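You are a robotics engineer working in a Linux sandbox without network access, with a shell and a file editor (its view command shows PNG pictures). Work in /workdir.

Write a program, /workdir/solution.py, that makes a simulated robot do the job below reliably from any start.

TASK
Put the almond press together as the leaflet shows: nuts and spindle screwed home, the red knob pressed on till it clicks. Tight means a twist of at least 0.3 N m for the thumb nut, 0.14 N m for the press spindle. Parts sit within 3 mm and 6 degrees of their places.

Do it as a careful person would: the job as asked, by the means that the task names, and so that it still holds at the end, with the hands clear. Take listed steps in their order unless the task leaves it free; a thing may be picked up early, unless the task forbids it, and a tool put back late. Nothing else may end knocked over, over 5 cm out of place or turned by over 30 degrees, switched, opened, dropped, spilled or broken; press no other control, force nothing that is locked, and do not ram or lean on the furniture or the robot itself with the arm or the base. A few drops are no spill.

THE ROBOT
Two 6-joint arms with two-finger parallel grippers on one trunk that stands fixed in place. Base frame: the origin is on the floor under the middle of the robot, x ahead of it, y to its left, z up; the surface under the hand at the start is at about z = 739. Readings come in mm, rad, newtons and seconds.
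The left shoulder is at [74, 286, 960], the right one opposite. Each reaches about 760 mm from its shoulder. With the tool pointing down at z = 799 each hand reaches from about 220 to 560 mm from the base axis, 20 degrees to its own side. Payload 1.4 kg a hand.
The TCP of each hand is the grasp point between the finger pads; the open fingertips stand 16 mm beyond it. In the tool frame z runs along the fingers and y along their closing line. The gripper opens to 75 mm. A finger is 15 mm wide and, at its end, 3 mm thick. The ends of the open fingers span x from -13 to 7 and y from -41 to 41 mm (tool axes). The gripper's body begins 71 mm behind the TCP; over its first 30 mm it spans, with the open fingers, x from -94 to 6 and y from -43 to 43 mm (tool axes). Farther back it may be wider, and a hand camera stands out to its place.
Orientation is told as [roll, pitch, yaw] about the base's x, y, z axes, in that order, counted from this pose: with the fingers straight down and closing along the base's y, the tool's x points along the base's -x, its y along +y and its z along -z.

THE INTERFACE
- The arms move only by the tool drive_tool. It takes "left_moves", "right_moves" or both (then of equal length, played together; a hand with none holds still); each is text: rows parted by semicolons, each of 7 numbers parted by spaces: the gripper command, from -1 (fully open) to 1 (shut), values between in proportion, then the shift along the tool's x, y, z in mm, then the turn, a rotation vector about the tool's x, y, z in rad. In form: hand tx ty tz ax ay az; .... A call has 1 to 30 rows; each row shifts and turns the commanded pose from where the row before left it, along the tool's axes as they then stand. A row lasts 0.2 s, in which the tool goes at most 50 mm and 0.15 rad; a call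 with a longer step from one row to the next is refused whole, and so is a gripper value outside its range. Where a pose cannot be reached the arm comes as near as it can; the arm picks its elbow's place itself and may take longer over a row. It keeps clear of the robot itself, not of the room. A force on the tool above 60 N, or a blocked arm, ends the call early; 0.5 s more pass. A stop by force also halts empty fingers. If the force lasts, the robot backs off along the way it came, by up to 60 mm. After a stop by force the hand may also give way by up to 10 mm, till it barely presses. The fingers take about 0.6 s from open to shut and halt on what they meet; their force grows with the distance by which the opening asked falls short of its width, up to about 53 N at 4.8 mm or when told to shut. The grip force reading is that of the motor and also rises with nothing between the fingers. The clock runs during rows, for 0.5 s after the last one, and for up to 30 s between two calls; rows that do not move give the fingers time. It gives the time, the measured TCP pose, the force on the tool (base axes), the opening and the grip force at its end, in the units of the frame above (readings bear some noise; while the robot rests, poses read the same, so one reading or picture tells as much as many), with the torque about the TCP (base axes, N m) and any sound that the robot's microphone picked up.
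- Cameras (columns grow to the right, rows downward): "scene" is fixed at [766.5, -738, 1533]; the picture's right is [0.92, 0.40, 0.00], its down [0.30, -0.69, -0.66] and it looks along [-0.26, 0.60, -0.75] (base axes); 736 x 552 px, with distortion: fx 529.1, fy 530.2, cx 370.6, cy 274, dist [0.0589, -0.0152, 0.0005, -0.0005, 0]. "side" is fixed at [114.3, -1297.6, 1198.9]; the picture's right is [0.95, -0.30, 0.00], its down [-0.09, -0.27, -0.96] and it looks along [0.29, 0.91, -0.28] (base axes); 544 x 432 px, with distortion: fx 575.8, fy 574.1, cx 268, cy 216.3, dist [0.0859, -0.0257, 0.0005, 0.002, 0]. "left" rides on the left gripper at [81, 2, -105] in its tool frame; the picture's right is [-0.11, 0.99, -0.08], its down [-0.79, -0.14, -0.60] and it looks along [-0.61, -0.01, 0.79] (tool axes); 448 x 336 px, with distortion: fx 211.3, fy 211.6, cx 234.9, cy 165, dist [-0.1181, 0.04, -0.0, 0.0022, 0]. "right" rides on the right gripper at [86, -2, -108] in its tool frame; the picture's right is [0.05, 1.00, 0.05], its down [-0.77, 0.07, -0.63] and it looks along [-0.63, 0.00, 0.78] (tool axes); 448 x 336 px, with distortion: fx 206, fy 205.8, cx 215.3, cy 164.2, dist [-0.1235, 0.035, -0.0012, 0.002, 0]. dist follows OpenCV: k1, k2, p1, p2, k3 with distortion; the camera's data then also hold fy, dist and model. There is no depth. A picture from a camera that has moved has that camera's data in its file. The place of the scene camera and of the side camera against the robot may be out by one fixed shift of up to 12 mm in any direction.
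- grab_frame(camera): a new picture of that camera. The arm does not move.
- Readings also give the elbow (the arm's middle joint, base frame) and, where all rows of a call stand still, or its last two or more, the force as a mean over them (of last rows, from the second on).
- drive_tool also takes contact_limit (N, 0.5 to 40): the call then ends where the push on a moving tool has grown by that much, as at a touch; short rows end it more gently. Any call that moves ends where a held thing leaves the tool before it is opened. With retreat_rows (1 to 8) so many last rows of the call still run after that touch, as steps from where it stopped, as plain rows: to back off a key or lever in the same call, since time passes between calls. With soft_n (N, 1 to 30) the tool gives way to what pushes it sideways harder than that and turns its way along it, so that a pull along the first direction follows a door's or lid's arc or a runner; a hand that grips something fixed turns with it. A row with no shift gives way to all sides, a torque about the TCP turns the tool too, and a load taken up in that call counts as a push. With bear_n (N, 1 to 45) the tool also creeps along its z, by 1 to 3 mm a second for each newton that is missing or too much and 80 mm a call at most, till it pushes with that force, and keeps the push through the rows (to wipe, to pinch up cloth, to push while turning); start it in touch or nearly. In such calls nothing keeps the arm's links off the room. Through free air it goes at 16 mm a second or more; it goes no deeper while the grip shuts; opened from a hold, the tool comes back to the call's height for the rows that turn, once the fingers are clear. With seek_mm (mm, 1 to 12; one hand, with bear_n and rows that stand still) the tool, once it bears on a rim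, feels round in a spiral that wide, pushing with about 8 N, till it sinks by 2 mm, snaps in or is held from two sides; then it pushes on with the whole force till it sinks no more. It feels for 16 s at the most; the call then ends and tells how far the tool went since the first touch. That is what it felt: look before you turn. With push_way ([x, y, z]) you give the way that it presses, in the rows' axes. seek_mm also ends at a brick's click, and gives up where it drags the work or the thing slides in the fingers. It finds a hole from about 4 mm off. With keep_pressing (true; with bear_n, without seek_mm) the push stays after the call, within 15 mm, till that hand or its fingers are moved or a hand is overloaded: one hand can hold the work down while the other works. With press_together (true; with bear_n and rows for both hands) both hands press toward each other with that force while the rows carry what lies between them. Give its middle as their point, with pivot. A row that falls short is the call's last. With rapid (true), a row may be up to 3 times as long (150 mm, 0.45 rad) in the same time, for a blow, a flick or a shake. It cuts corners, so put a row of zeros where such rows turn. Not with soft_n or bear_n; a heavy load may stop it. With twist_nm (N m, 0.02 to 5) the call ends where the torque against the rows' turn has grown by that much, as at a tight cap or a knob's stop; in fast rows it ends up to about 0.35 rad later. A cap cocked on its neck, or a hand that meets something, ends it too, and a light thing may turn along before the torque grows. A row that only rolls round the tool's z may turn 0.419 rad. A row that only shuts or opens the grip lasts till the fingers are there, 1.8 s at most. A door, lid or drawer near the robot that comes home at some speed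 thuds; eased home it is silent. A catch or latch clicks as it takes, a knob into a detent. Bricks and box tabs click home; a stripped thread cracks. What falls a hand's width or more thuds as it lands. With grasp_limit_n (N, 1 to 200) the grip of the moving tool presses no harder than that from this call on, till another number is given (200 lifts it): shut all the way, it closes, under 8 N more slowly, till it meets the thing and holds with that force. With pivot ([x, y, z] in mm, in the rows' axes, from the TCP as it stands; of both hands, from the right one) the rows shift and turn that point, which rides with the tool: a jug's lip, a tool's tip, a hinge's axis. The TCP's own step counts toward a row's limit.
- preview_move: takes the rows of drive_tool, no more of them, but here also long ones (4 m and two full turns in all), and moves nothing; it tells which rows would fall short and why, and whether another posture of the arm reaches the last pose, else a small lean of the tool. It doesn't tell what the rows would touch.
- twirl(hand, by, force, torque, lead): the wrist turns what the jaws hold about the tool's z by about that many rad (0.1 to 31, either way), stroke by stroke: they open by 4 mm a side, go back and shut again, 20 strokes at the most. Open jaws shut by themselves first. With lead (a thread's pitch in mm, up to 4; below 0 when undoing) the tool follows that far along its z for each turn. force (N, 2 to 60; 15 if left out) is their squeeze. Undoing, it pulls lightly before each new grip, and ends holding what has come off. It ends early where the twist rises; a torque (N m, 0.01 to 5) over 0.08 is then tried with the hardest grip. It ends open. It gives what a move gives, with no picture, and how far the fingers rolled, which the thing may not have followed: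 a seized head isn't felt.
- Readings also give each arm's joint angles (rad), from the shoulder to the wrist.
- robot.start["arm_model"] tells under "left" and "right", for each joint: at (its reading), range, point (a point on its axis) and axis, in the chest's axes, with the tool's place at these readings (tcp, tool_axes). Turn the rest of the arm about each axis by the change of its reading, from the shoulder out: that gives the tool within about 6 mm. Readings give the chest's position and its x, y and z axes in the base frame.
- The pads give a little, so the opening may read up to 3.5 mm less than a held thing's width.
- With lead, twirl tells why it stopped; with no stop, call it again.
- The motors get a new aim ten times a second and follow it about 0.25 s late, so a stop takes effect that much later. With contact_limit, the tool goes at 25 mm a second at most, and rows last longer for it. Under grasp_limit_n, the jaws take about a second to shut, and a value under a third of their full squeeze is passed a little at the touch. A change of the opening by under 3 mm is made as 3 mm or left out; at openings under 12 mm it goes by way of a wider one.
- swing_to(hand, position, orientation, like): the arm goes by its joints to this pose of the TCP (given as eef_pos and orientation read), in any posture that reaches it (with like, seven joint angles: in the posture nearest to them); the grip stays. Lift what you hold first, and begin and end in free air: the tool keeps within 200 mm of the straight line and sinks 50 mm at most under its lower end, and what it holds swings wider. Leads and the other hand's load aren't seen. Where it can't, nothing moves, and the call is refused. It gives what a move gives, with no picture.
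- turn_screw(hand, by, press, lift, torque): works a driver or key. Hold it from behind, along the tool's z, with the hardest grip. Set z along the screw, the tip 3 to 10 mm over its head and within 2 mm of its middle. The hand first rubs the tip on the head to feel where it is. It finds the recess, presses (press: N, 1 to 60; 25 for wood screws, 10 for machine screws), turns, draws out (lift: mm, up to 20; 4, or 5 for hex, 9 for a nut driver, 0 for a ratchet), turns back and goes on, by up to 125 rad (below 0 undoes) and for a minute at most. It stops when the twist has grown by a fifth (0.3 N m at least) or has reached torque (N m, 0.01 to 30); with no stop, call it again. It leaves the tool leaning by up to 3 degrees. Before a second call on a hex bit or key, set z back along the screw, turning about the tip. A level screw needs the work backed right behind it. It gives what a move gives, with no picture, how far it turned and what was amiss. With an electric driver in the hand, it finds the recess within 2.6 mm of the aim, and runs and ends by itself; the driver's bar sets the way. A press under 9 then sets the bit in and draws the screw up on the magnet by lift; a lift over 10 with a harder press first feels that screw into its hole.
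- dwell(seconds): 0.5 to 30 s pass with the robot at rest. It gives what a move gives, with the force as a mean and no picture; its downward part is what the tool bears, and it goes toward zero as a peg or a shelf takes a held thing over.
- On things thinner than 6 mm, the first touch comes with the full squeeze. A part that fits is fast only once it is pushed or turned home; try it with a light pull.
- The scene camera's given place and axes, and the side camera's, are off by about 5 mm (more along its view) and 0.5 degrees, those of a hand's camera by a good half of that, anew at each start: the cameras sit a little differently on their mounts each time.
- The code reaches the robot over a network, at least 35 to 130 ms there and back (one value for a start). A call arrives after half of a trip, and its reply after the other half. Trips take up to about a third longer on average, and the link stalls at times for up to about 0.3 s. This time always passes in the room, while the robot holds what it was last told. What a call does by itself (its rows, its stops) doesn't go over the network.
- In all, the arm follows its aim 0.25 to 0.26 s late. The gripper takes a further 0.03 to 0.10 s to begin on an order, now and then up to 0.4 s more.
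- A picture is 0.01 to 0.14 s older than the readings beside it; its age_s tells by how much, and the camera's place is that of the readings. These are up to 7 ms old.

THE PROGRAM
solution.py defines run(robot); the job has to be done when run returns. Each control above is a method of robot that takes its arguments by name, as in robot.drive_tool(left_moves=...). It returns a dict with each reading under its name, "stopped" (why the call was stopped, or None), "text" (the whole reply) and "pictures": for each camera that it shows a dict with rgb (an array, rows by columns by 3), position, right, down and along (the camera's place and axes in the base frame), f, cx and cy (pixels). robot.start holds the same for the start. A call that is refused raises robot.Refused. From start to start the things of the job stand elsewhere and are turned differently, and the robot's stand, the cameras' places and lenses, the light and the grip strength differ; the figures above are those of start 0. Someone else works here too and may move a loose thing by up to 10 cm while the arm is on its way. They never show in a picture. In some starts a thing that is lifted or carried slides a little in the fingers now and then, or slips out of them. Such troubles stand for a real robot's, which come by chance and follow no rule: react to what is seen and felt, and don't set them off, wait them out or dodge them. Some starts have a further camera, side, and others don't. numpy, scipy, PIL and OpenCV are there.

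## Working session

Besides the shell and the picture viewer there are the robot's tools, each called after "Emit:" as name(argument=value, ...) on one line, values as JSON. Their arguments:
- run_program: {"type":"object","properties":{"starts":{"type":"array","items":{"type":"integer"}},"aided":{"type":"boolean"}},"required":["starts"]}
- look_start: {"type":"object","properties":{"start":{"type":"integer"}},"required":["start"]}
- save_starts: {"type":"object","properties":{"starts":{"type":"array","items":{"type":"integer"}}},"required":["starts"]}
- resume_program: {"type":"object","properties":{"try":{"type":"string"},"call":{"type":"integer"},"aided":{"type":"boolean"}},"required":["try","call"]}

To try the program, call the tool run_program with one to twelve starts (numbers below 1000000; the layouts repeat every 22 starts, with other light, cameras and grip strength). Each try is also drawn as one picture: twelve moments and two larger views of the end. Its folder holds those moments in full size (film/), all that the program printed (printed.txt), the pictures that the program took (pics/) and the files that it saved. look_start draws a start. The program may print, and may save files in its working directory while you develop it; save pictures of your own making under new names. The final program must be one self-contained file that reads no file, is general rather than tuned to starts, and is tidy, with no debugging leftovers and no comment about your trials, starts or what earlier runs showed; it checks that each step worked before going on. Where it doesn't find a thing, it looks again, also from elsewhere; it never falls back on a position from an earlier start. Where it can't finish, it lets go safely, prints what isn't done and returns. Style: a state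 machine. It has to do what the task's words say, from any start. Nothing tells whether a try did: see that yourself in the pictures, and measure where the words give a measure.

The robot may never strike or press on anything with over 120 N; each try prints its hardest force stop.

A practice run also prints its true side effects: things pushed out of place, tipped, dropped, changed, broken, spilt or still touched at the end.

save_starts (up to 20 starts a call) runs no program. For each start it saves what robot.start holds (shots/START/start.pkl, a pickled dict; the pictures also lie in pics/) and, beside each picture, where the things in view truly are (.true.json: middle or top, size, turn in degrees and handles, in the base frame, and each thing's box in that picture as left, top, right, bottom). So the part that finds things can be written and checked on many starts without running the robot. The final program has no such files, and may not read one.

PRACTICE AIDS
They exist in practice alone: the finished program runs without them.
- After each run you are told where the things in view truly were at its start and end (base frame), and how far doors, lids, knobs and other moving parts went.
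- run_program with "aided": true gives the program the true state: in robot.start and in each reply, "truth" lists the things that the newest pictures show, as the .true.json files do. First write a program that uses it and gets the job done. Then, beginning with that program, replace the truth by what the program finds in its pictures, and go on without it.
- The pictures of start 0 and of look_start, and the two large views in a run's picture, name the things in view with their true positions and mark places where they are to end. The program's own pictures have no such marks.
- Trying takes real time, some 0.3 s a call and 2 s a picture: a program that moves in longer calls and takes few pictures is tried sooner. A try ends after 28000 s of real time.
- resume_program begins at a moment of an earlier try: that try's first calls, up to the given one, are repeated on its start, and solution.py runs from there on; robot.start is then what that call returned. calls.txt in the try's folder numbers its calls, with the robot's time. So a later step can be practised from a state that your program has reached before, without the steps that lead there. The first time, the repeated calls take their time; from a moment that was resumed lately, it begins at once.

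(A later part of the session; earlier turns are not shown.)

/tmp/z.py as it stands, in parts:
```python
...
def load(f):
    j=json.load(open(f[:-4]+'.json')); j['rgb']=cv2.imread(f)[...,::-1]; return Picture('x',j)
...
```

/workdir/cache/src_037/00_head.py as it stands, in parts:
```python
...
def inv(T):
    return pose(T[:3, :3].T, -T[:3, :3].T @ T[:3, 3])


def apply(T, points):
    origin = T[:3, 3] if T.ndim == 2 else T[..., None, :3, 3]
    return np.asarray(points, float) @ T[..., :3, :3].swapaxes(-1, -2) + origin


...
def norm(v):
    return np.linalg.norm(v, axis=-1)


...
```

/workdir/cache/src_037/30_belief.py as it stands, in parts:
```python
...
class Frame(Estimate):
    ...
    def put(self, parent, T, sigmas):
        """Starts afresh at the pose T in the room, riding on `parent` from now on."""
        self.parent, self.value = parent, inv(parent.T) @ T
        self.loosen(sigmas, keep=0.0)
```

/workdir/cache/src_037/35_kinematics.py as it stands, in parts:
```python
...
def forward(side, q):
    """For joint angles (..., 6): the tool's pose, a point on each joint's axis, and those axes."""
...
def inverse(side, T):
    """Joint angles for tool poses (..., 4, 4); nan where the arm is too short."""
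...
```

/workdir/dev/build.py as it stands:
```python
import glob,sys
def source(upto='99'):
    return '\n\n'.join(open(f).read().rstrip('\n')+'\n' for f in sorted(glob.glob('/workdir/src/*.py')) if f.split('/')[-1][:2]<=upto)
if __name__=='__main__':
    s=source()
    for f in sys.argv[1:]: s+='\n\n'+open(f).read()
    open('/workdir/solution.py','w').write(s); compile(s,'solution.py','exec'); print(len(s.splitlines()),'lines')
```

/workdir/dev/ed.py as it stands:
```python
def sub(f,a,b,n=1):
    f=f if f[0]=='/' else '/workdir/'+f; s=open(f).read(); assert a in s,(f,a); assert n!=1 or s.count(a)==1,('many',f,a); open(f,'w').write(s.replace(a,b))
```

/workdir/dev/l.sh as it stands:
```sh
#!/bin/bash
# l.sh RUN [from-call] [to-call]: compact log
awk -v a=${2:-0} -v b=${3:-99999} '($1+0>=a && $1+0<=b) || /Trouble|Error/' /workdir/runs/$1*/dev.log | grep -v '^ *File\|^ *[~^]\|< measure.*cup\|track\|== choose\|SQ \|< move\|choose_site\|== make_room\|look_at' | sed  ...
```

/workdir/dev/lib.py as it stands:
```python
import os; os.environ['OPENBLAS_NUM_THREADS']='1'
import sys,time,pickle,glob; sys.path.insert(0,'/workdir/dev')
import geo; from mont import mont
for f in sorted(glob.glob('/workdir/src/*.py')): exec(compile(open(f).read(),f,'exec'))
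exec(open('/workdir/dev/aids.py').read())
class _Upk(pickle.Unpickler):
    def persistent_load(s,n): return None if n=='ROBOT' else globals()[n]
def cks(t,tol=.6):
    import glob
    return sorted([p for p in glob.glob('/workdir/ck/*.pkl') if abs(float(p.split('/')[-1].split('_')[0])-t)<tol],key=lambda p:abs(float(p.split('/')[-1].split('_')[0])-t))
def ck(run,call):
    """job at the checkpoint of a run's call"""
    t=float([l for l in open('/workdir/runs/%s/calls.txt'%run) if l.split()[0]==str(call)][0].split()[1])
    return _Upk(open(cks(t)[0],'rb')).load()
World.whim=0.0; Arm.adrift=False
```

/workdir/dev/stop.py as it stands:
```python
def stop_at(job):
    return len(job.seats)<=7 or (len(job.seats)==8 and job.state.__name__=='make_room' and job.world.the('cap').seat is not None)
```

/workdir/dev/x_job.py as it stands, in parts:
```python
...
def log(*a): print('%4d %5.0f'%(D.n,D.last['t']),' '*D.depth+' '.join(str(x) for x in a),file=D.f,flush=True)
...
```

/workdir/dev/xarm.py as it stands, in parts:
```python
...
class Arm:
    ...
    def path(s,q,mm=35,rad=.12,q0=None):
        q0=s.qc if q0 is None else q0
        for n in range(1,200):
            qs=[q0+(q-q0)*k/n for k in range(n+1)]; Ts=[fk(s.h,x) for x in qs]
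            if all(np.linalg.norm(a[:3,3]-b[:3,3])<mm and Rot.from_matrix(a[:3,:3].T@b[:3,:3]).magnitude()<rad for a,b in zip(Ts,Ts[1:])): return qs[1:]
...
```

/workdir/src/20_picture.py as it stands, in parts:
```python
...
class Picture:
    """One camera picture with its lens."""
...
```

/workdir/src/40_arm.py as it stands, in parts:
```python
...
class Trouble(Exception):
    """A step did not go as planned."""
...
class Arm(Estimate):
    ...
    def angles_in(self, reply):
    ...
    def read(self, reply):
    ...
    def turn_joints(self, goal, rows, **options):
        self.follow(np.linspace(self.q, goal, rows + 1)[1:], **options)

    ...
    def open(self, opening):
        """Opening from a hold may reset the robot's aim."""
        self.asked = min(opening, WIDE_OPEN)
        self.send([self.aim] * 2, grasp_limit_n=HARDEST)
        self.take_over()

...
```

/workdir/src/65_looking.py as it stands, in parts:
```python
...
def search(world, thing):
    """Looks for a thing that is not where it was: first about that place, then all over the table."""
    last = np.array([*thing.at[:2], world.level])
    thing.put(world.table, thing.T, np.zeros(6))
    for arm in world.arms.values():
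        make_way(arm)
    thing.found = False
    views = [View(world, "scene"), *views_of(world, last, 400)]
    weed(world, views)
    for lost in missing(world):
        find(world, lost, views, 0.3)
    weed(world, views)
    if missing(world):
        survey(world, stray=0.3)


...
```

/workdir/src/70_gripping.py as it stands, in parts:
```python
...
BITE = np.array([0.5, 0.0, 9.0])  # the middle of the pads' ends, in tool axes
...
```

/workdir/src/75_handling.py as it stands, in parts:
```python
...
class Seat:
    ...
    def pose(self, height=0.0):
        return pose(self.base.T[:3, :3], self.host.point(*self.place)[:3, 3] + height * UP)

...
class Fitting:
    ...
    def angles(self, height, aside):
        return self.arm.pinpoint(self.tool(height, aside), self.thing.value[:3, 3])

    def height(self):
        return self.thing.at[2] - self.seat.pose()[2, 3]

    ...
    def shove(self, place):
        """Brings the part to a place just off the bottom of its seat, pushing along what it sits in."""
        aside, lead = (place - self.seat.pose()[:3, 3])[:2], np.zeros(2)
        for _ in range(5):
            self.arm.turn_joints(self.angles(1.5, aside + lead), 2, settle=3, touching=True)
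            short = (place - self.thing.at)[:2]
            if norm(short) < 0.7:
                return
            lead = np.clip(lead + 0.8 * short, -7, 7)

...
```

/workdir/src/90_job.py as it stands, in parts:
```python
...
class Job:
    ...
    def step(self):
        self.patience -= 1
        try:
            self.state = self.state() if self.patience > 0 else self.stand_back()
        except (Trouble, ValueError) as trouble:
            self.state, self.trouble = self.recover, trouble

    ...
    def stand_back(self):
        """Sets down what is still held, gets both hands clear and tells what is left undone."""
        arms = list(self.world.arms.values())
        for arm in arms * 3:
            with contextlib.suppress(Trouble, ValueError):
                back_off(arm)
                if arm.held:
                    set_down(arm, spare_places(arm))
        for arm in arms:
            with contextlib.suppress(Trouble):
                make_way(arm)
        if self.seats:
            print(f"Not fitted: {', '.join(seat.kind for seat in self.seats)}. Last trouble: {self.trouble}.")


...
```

```bash
cd /workdir && cat > /tmp/t.py <<'E'
exec(open('/workdir/dev/lib.py').read())
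import json
np.set_printoptions(precision=4)
job,n,truth=ck('054_start180',int([l for l in open('runs/054_start180/dev.log') if '== take cap' in l][0].split('ck ')[1].split(')')[0]))
w=job.world
for side,ns in (('right',(545,550,559,567,575,586)),('left',(400,405,417,427,438,449,462,471,484,496,503,511,519))):
  arm=w.arms[side]
  j=json.load(open('runs/053_start180/pics/000_%s.json'%side))
  for k in ns:
    j=json.load(open('runs/053_start180/pics/%03d_%s.json'%(k,side)))
    C=pose(np.array([j['right'],j['down'],j['along']]).T,j['position'])
    T=C@inv(arm.camera.value)
    print(k,apply(T,[BITE])[0].round(1),inverse(side,T))
E
python3 /tmp/t.py; dev/l.sh 054 300 420 | grep -v "measure\|watch" | tail -42 | cut -c1-150; grep -h "< shove" runs/0[345]*/dev.log | python3 -c "
import sys,re,numpy as np
v=np.array([[float(x) for x in re.findall(r'-?\d+\.\d*',l.split('short')[1])] for l in sys.stdin])
print(len(v),np.percentile(v[:,2],[1,10,50,90,97,99,100]),np.percentile(np.hypot(v[:,0],v[:,1]),[50,90,97,100]))"
```

```text
545 [400.  160.6 916.2] [0.9358 0.9179 0.768  0.9051 0.0154 0.0479]
550 [407.4 154.5 907.1] [0.9251 0.9424 0.7521 0.9156 0.0322 0.0385]
559 [407.1 155.  895.9] [0.9256 0.9409 0.7984 0.8735 0.0314 0.0391]
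567 [410.6 156.1 902.3] [0.9286 0.937  0.787  0.872  0.0511 0.0321]
575 [410.2 156.4 902. ] [0.927  0.9605 0.7394 0.9091 0.0432 0.0317]
586 [414.1 163.6 939.3] [0.9223    nan    nan    nan 0.0219 0.0379]
400 [414.  133.5 949.5] [-0.4522  0.403   1.4107  1.0906 -0.0409 -0.0507]
405 [414.2 138.6 934.7] [-0.44    0.4112  1.4569  1.0501 -0.0367 -0.0365]
417 [414.3 138.3 932.9] [-0.4408  0.423   1.4471  1.0585 -0.0378 -0.0385]
427 [413.  136.8 935.3] [-0.4456  0.403   1.4664  1.042  -0.038  -0.0402]
438 [413.  136.6 934.4] [-0.4452  0.4097  1.4605  1.0476 -0.0355 -0.0376]
449 [410.8 137.4 932.9] [-0.4447  0.4147  1.4586  1.058  -0.0352 -0.0467]
462 [413.7 136.2 934.6] [-0.4466  0.4205  1.4442  1.0603 -0.0402 -0.0439]
471 [413.1 139.9 933.5] [-0.44    0.4091  1.4647  1.0482 -0.0407 -0.0348]
484 [413.1 136.6 934.1] [-0.4487  0.4138  1.4556  1.0518 -0.0437 -0.0396]
496 [415.8 139.4 932.5] [-0.4357  0.4175  1.4568  1.0451 -0.0356 -0.0368]
503 [413.4 135.9 872.9] [-0.4507  0.4602  1.6354  0.8287 -0.047  -0.0457]
511 [409.  138.8 876.9] [-0.4476  0.4499  1.6331  0.8558 -0.043  -0.0407]
519 [414.4 137.2 873.3] [-0.4466  0.4587  1.6357  0.8274 -0.0436 -0.0315]
 315 583 == glance_round (ck 312) 
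 316 583 < glance_round true/est pan [-1.3 -1.1]/[-1.1 -0.2] sieve [-1.2 -2.1]/[-1.1 -1.5] basket [-0.3 -1.7]/[0.6 -0.8]
 316 583 == take ram (ck 312) 
 323 602 < still_there (True, 'ram lean 0.0 | relerr [0.7 0.6 -1.6] tilt 0'
 326 607 < grasp left miss [0.3 -0.3 1.5] open 21.3 tilt 10 q [0.5 0.7 1.6 0.7 0. 0. ] F [-0.4 1.1 2.6]
 327 609 == fit ram (ck 327) 
 328 609 < still_there (True, 'base lean 0.0 | relerr [-7.3 1.4 0.5] tilt 0'
 331 617 < carry ram lean 2.5 | relerr [-0.8 1.1 1.9] tilt 1 q [-0.4 0.4 1.5 1.1 0. -0. ]
 346 638 < line_up off [0.5 0.1] h 59.3 F [1.2 -0.3 -0.2]
 348 642 < dip off [-0.7 0.5] h 48.1 F [-4.7 2.3 -0.3]
 349 646 < lower off [-0.7 1.4] h -0.8 F [2. -0.7 5.1]
 357 655 < shove short [0.3 0.6] h 2.8
 362 659 < shove short [-0.4 0.4] h 2.7
 362 659 < centre true/est pan [0.5 -0.3]/[0.2 0.5] sieve [2.1 0.4]/[-0.9 -0.8] basket [2.5 -0.6]/[3.6 -1.3] ram [1.2 -0. ]/[0.2 0.6]
 365 664 == check ram (ck 365) 
 368 664 < inspect (True, np.True_, 'miss', array([3. , 1.3, 0.4, -0.4, -0.6, 0.1]), 'ram lean 0.8 | relerr [2.3 -0.3 0.7] tilt 0')
 368 664 == tick_off ram (ck 365) 
 368 664 == glance_round (ck 365) 
 369 664 < glance_round true/est pan [0.5 -0.3]/[0.2 0.5] sieve [2.1 0.4]/[-0.4 -0.6] basket [2.1 0.4]/[3.6 -1.3] ram [1.2 -0. ]/[1.2 0.8]
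 369 664 == take cap (ck 365) 
 374 680 < still_there (True, 'cap lean 0.0 | relerr [-0.2 0.4 -1.1] tilt 0'
 377 686 < grasp right miss [-0.2 1.1 0.3] open 29.6 tilt 28 q [0. 0.5 2.3 -0.1 0. 0. ] F [0.9 0.2 3.9]
 378 688 == fit cap (ck 378) 
 379 688 < still_there (True, 'base lean 0.0 | relerr [-7.2 1. 0.3] tilt 0'
 382 697 < carry cap lean 1.3 | relerr [0.2 0.8 -0.5] tilt 0 q [0.9 0.9 0.8 0.9 -0. -0. ]
 396 714 < line_up off [0.2 -0.1] h 7.8 F [2.6 3. 0.8]
 397 717 < dip off [-1.1 -2.3] h -0.9 F [-4.5 -6.5 -0.1]
 398 718 < lower off [0.7 0.6] h -0.9 F [6.6 9.7 0.9]
 402 721 < shove short [-0. 0.5] h -0.8
 402 721 < centre true/est pan [0.5 -0.3]/[0.8 0.7] sieve [2.1 0.4]/[0. -1.] basket [2.1 0.4]/[3.5 -1.7] ram [1.2 -0. ]/[0.3 0.7] cap [0.2 -0.4]/[0.4 
 405 725 == check cap (ck 405) 
 408 725 < inspect (True, np.True_, 'miss', array([0.4, -0.6, -0.9, -0.1, -0.8, 0.1]), 'cap lean 0.8 | relerr [0.2 -1.5 -1.3] tilt 0')
 408 725 == tick_off cap (ck 405) 
 408 725 == glance_round (ck 405) 
 411 725 END
 411 725 cup lean 0.8 | relerr [0.5 0.8 0.3] tilt 0 seat off [-0.7 -0.1 0.2] [758.0, 794.0]
 411 725 strainer lean 0.3 | relerr [0.2 0.1 -0.5] tilt 0 seat off [-0.2 0.2 -0.1] [779.0, 804.0]
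 411 725 pan lean 0.1 | relerr [0.8 -0.6 0. ] tilt 0 seat off [0.3 -0.9 0.5] [808.0, 831.0]
 411 725 sieve lean 0.6 | relerr [-0.6 1.8 1.7] tilt 0 seat off [-1.4 0.9 0.6] [812.0, 832.0]
 411 725 basket lean 1.9 | relerr [-2.2 0.2 -0. ] tilt 0 seat off [-3.2 -1.6 0.1] [817.0, 874.0]
 411 725 ram lean 0.3 | relerr [0.8 0.6 0.9] tilt 0 seat off [3.5 2.1 0.6] [817.0, 881.0]
 411 725 cap lean 0.8 | relerr [1. -0.9 -0.4] tilt 0 seat off [0.4 -0.6 -0.9] [873.0, 886.0]
89 [-0.824  0.4    1.4    2.8    3.616  4.628  6.3  ] [0.50990195 0.92624318 1.59241141 2.20227155]
```

```bash
cd /workdir && cat runs/053_start180/pics/567_right.json | tr -d ' \n' | cut -c1-400; echo; cat > /tmp/t.py <<'E'
exec(open('/workdir/dev/lib.py').read())
import json
np.set_printoptions(precision=4)
st=pickle.load(open('runs/054_start180/log.pkl','rb'))[0][2]
job,n,truth=ck('054_start180',405)
w=job.world
print(w.arms['right'].extra_lag)
for side,ns in (('right',(542,545,550,559,567,575,586)),):
  arm=w.arms[side]
  B=inv(forward(side,arm.angles_in(st))[0])@Picture(side,st['pictures'][side]).told
  for k in ns:
    j=json.load(open('runs/053_start180/pics/%03d_%s.json'%(k,side)))
    C=pose(np.array([j['right'],j['down'],j['along']]).T,j['position'])
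    T=C@inv(B)
    print(k,apply(T,[BITE])[0].round(1),inverse(side,T))
E
python3 /tmp/t.py; sed -n 520,566p runs/053_start180/calls.txt | tr '\n' ';'; grep -n "def pinpoint" -A14 src/40_arm.py | head -3; grep -n "JOINT_LOW" src/35_kinematics.py
```

```text
{"position":[329.2,47.6,959.5],"right":[-0.7666,0.6416,-0.0267],"down":[0.2522,0.3391,0.9063],"along":[0.5905,0.6881,-0.4217],"f":219.1,"cx":220.8,"cy":175.2,"fy":219.0,"dist":[-0.0848,0.0256,-0.003,0.0003,0],"model":"radial","age_s":0.024}

[[ 0.0011 -0.0018  0.0175 -0.0047  0.0012  0.0054]
 [-0.0031 -0.0166 -0.0053 -0.0082  0.0027 -0.0044]]
542 [398.5 160.7 916.1] [0.936  0.9113 0.7803 0.8992 0.0089 0.0495]
545 [398.5 160.8 916.1] [0.9362 0.9117 0.7794 0.8995 0.009  0.0496]
550 [405.8 154.8 907.1] [0.9254 0.9362 0.7638 0.91   0.0257 0.0402]
559 [405.6 155.2 895.9] [0.926  0.9351 0.8092 0.8683 0.025  0.0408]
567 [409.  156.4 902.2] [0.9289 0.9311 0.798  0.8668 0.0446 0.0338]
575 [408.6 156.6 902. ] [0.9273 0.9542 0.7514 0.9033 0.0368 0.0334]
586 [412.5 163.9 939.2] [0.9226 1.1011 0.3236 1.1619 0.0154 0.0396]
520 888.9 s drive_tool;521 888.9 s grab_frame;522 889.1 s grab_frame;523 889.3 s grab_frame;524 891.4 s drive_tool;525 893.3 s drive_tool;526 895.3 s drive_tool;527 897.2 s drive_tool;528 901.0 s drive_tool;529 902.5 s drive_tool;530 902.6 s grab_frame;531 902.8 s grab_frame;532 902.9 s grab_frame;533 904.8 s drive_tool;534 906.8 s drive_tool;535 908.5 s drive_tool;536 910.3 s drive_tool;537 912.0 s drive_tool;538 912.1 s grab_frame;539 912.3 s grab_frame;540 912.5 s grab_frame;541 914.3 s drive_tool;542 916.1 s drive_tool;543 917.8 s drive_tool;544 919.6 s drive_tool;545 921.4 s drive_tool;546 921.4 s grab_frame;547 921.6 s grab_frame;548 921.7 s grab_frame;549 923.6 s drive_tool;550 925.4 s drive_tool;551 927.1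 s drive_tool;552 928.9 s drive_tool;553 930.6 s drive_tool;554 931.8 s drive_tool;555 932.6 s swing_to;556 934.8 s drive_tool;557 934.8 s grab_frame;558 935.0 s grab_frame;559 935.1 s grab_frame;560 942.1 s drive_tool;561 944.9 s drive_tool;562 945.6 s swing_to;563 949.8 s drive_tool;564 949.8 s grab_frame;245:    def pinpoint(self, T, spot):
246-        """Joint angles that put a spot of the tool's frame where it lies at the tool pose T.
247-
4:JOINT_LOW = np.array([-1.75, -1.1, 0.36, -1.5, -1.5, -2.0])
```

```bash
cd /workdir && rm dev/stop.py; cat > /tmp/e.py <<'E'
import sys; sys.path.insert(0,'dev')
from ed import sub
sub('src/75_handling.py','''            self.arm.turn_joints(self.angles(1.5, aside + lead), 2, settle=3, touching=True)
            short = (place - self.thing.at)[:2]
            if norm(short) < 0.7:
''','''            self.arm.turn_joints(self.angles(lift, aside + lead), 2, settle=3, touching=True)
            if self.height() > max(self.seat.depth - 4, lift + 3.5):
                raise Trouble(f"the {self.thing.kind} has come up out of its seat")
            short = (place - self.thing.at)[:2]
            if norm(short) < 0.7:
''')
sub('src/75_handling.py','''        aside, lead = (place - self.seat.pose()[:3, 3])[:2], np.zeros(2)
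''','''        aside, lead = (place - self.seat.pose()[:3, 3])[:2], np.zeros(2)
        lift = 0.5 if self.thing.kind == "cap" else 1.5
''')
sub('src/65_looking.py','''    thing.put(world.table, thing.T, np.zeros(6))
    for arm in world.arms.values():
''','''    thing.put(world.table, thing.T, np.zeros(6))
    thing.seat = None
    for arm in world.arms.values():
''')
sub('src/90_job.py','''        except (Trouble, ValueError) as trouble:
            self.state''','''        except Exception as trouble:  # whatever went wrong, the hands must not be left as they are
            self.state''')
E
python3 /tmp/e.py; grep -n "\.seat\b" src/5*.py src/6*.py src/85*.py | cut -c1-170; cat src/85_fastening.py
```

```text
src/50_world.py:20:        self.found, self.seat = False, None
src/50_world.py:133:        return [thing for thing in self.things if thing.found and (not thing.seat or thing.parent.found)]
src/60_finding.py:133:    motley = kind == "base" and any(part.seat for part in world.things)
src/65_looking.py:117:    thing.seat = None
src/85_fastening.py:28:        return self.thing.at[2] - self.thing.seat.pose(-self.thread.travel)[2, 3]
# ---------------------------------------------------------------- screwing and pressing

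# For each threaded part: where the pads bite on it, its pitch, its way from the thread's start to home,
# the twist (N m) that counts as tight, and the twist to stop at.
Thread = collections.namedtuple("Thread", "bite pitch travel tight enough")
THREADED = {"nut": Thread(12.5, 1.25, 8.7, 0.3, 0.5), "spindle": Thread(63.5, 3.0, 9.5, 0.14, 0.3)}
STROKE = 1.7


class Screwing:
    """Turns a part down its thread from above, stroke by stroke."""

    def __init__(self, world, thing):
        self.world, self.thing, self.thread = world, thing, THREADED[thing.kind]
        self.arm = min(world.arms.values(), key=lambda arm: abs(arm.reach(thing.at) - 300))
        self.place, self.toward = thing.at, bearing(thing.at - SHOULDER[self.arm.side])
        self.gape, self.stood = HOLDS[thing.kind].width + 20, thing.parent.T
        self.advance = self.thread.pitch * STROKE / PI

    def tool(self, roll, lift=0.0):
        """The tool's pose at a roll of the wrist, as upright as the wrist can bend and still give way."""
        R = hand_axes(self.toward, np.arange(0, 0.3, 0.004), roll)
        poses = pose(R, self.thing.at + UP * (self.thread.bite * self.world.size + lift) - R @ BITE)
        return poses[((self.arm.solve(poses) - self.arm.value[OFFSET])[:, 3] < JOINT_HIGH[3] - 0.04).argmax()]

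    def left(self):
        """How far (mm) the part seems to be from home."""
        return self.thing.at[2] - self.thing.seat.pose(-self.thread.travel)[2, 3]

    def roll(self, end, step=0.125, way=np.zeros(3)):
        start = self.angle()
        shares = np.linspace(0, 1, 2 + int(abs(end - start) / step))[1:]
        poses = [pose(p=share * way) @ self.tool(start + share * (end - start)) for share in shares]
        self.arm.follow(self.arm.through(poses), settle=0, touching=True)

    def angle(self):
        return rotvec(hand_axes(self.toward).T @ self.arm.T[:3, :3])[2]

    def twist(self):
        """The torque against the wrist's turn, with its own friction."""
        return self.world.reply[f"{self.arm.side}_wrist_torque"][2]

    def press_turned(self):
        """How far the whole press has turned along since the jaws were shut."""
        watch_press(self.world, [self.arm.side, "scene"], pushed=2.5)
        return -gap(self.stood, self.thing.parent.T)[5]

    def shut(self, squeeze):
        self.stood = self.thing.parent.T
        self.arm.shut(squeeze)
        if abs(self.arm.opening - HOLDS[self.thing.kind].width * self.world.size) > 4:
            raise Trouble(f"the jaws missed the {self.thing.kind}")

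    def come(self):
        arm = self.arm
        make_way(arm)
        arm.asked = self.gape
        travel(arm, arm.through([self.tool(-STROKE, 25)])[0])
        watch_press(self.world, [arm.side, "scene"])
        arm.move(self.tool(-STROKE), speed=30.0, within=2.0)

    def go_back(self, sunk):
        """Lets go of the part, which should have gone down by so much, and winds the wrist back."""
        self.thing.correct(np.array([0, 0, -sunk, 0, 0, 0]))
        self.thing.loosen(flat(0.1, height=0.3 * self.thread.pitch, tip=0.003))
        self.arm.open(self.gape)
        self.roll(-STROKE)
        watch_press(self.world, [self.arm.side], pushed=2.5)

    def stroke(self):
        """One quick turn of the wrist, with a squeeze so light that the pads slip once the part is home.

        A press that has crept away is drawn back meanwhile.
        """
        back = np.clip(self.place - self.thing.at, -6, 6)
        self.shut(14)
        with contextlib.suppress(Slip):
            self.roll(STROKE, way=np.array([*back[:2], -self.advance - 0.5]))
        self.go_back(self.advance)

    def tighten(self):
        """Turns in small steps with the hardest grip. Gives the greatest twist that the part has taken."""
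        self.roll(0.1 - STROKE, 0.025)
        friction, most, asked, end = np.clip(self.twist(), 0.07, 0.15), 0.0, self.angle(), STROKE
        self.shut(HARDEST)
        with contextlib.suppress(Slip):
            while asked < end and most < self.thread.enough:
                asked += 0.035 if self.twist() - friction > 0.06 or asked < 0.25 - STROKE else 0.12
                self.roll(asked, 0.05)
                most = max(most, self.twist() - friction)
                if most > 0.2:
                    end = asked if self.press_turned() > 0.07 else min(end, asked + 0.65)
            self.arm.relax()
        self.go_back(self.advance * (asked + STROKE) / (2 * STROKE))
        return most


def press_on(world, thing):
    """Presses a part down with the shut fingertips, harder and harder. True once it has clicked."""
    arm = min(world.arms.values(), key=lambda arm: arm.reach(thing.at))

    def tool(height):
        # At this tilt the push runs through the wrist.
        R = hand_axes(bearing(thing.at - SHOULDER[arm.side]), 0.17)
        return pose(R, thing.point(z=15)[:3, 3] + height * UP - R @ [6, 0, 15])

    make_way(arm)
    arm.asked = 8.0
    travel(arm, arm.through([tool(15)])[0])
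    watch_press(world, [arm.side, "scene"])
    arm.move(tool(4), speed=20.0, within=2.0)
    arm.follow(arm.line(tool(-2), 10.0), touching=True)
    for force in range(8, 50, 8):
        if "snap" not in world.heard:
            arm.follow(arm.through([tool(-3)] * 4), wrench=np.array([0, 0, -force, 0, 0, 0]))
    arm.relax()
    withdraw(arm, 25)
    return "snap" in world.heard
```

```bash
cd /workdir && cat > /tmp/e.py <<'E'
import sys; sys.path.insert(0,'dev')
from ed import sub
sub('src/90_job.py','''            with contextlib.suppress(Trouble, ValueError):
''','''            with contextlib.suppress(Exception):
''')
sub('src/90_job.py','''            with contextlib.suppress(Trouble):
                make_way''','''            with contextlib.suppress(Exception):
                make_way''')
E
python3 /tmp/e.py; python3 dev/build.py && python3 dev/lint.py && python3 dev/build.py dev/x_job.py
```

```text
2762 lines
unused local edges eye
2762 lines; over 120: 0 over 125: 0 over 130: 0 max 120
2857 lines
```

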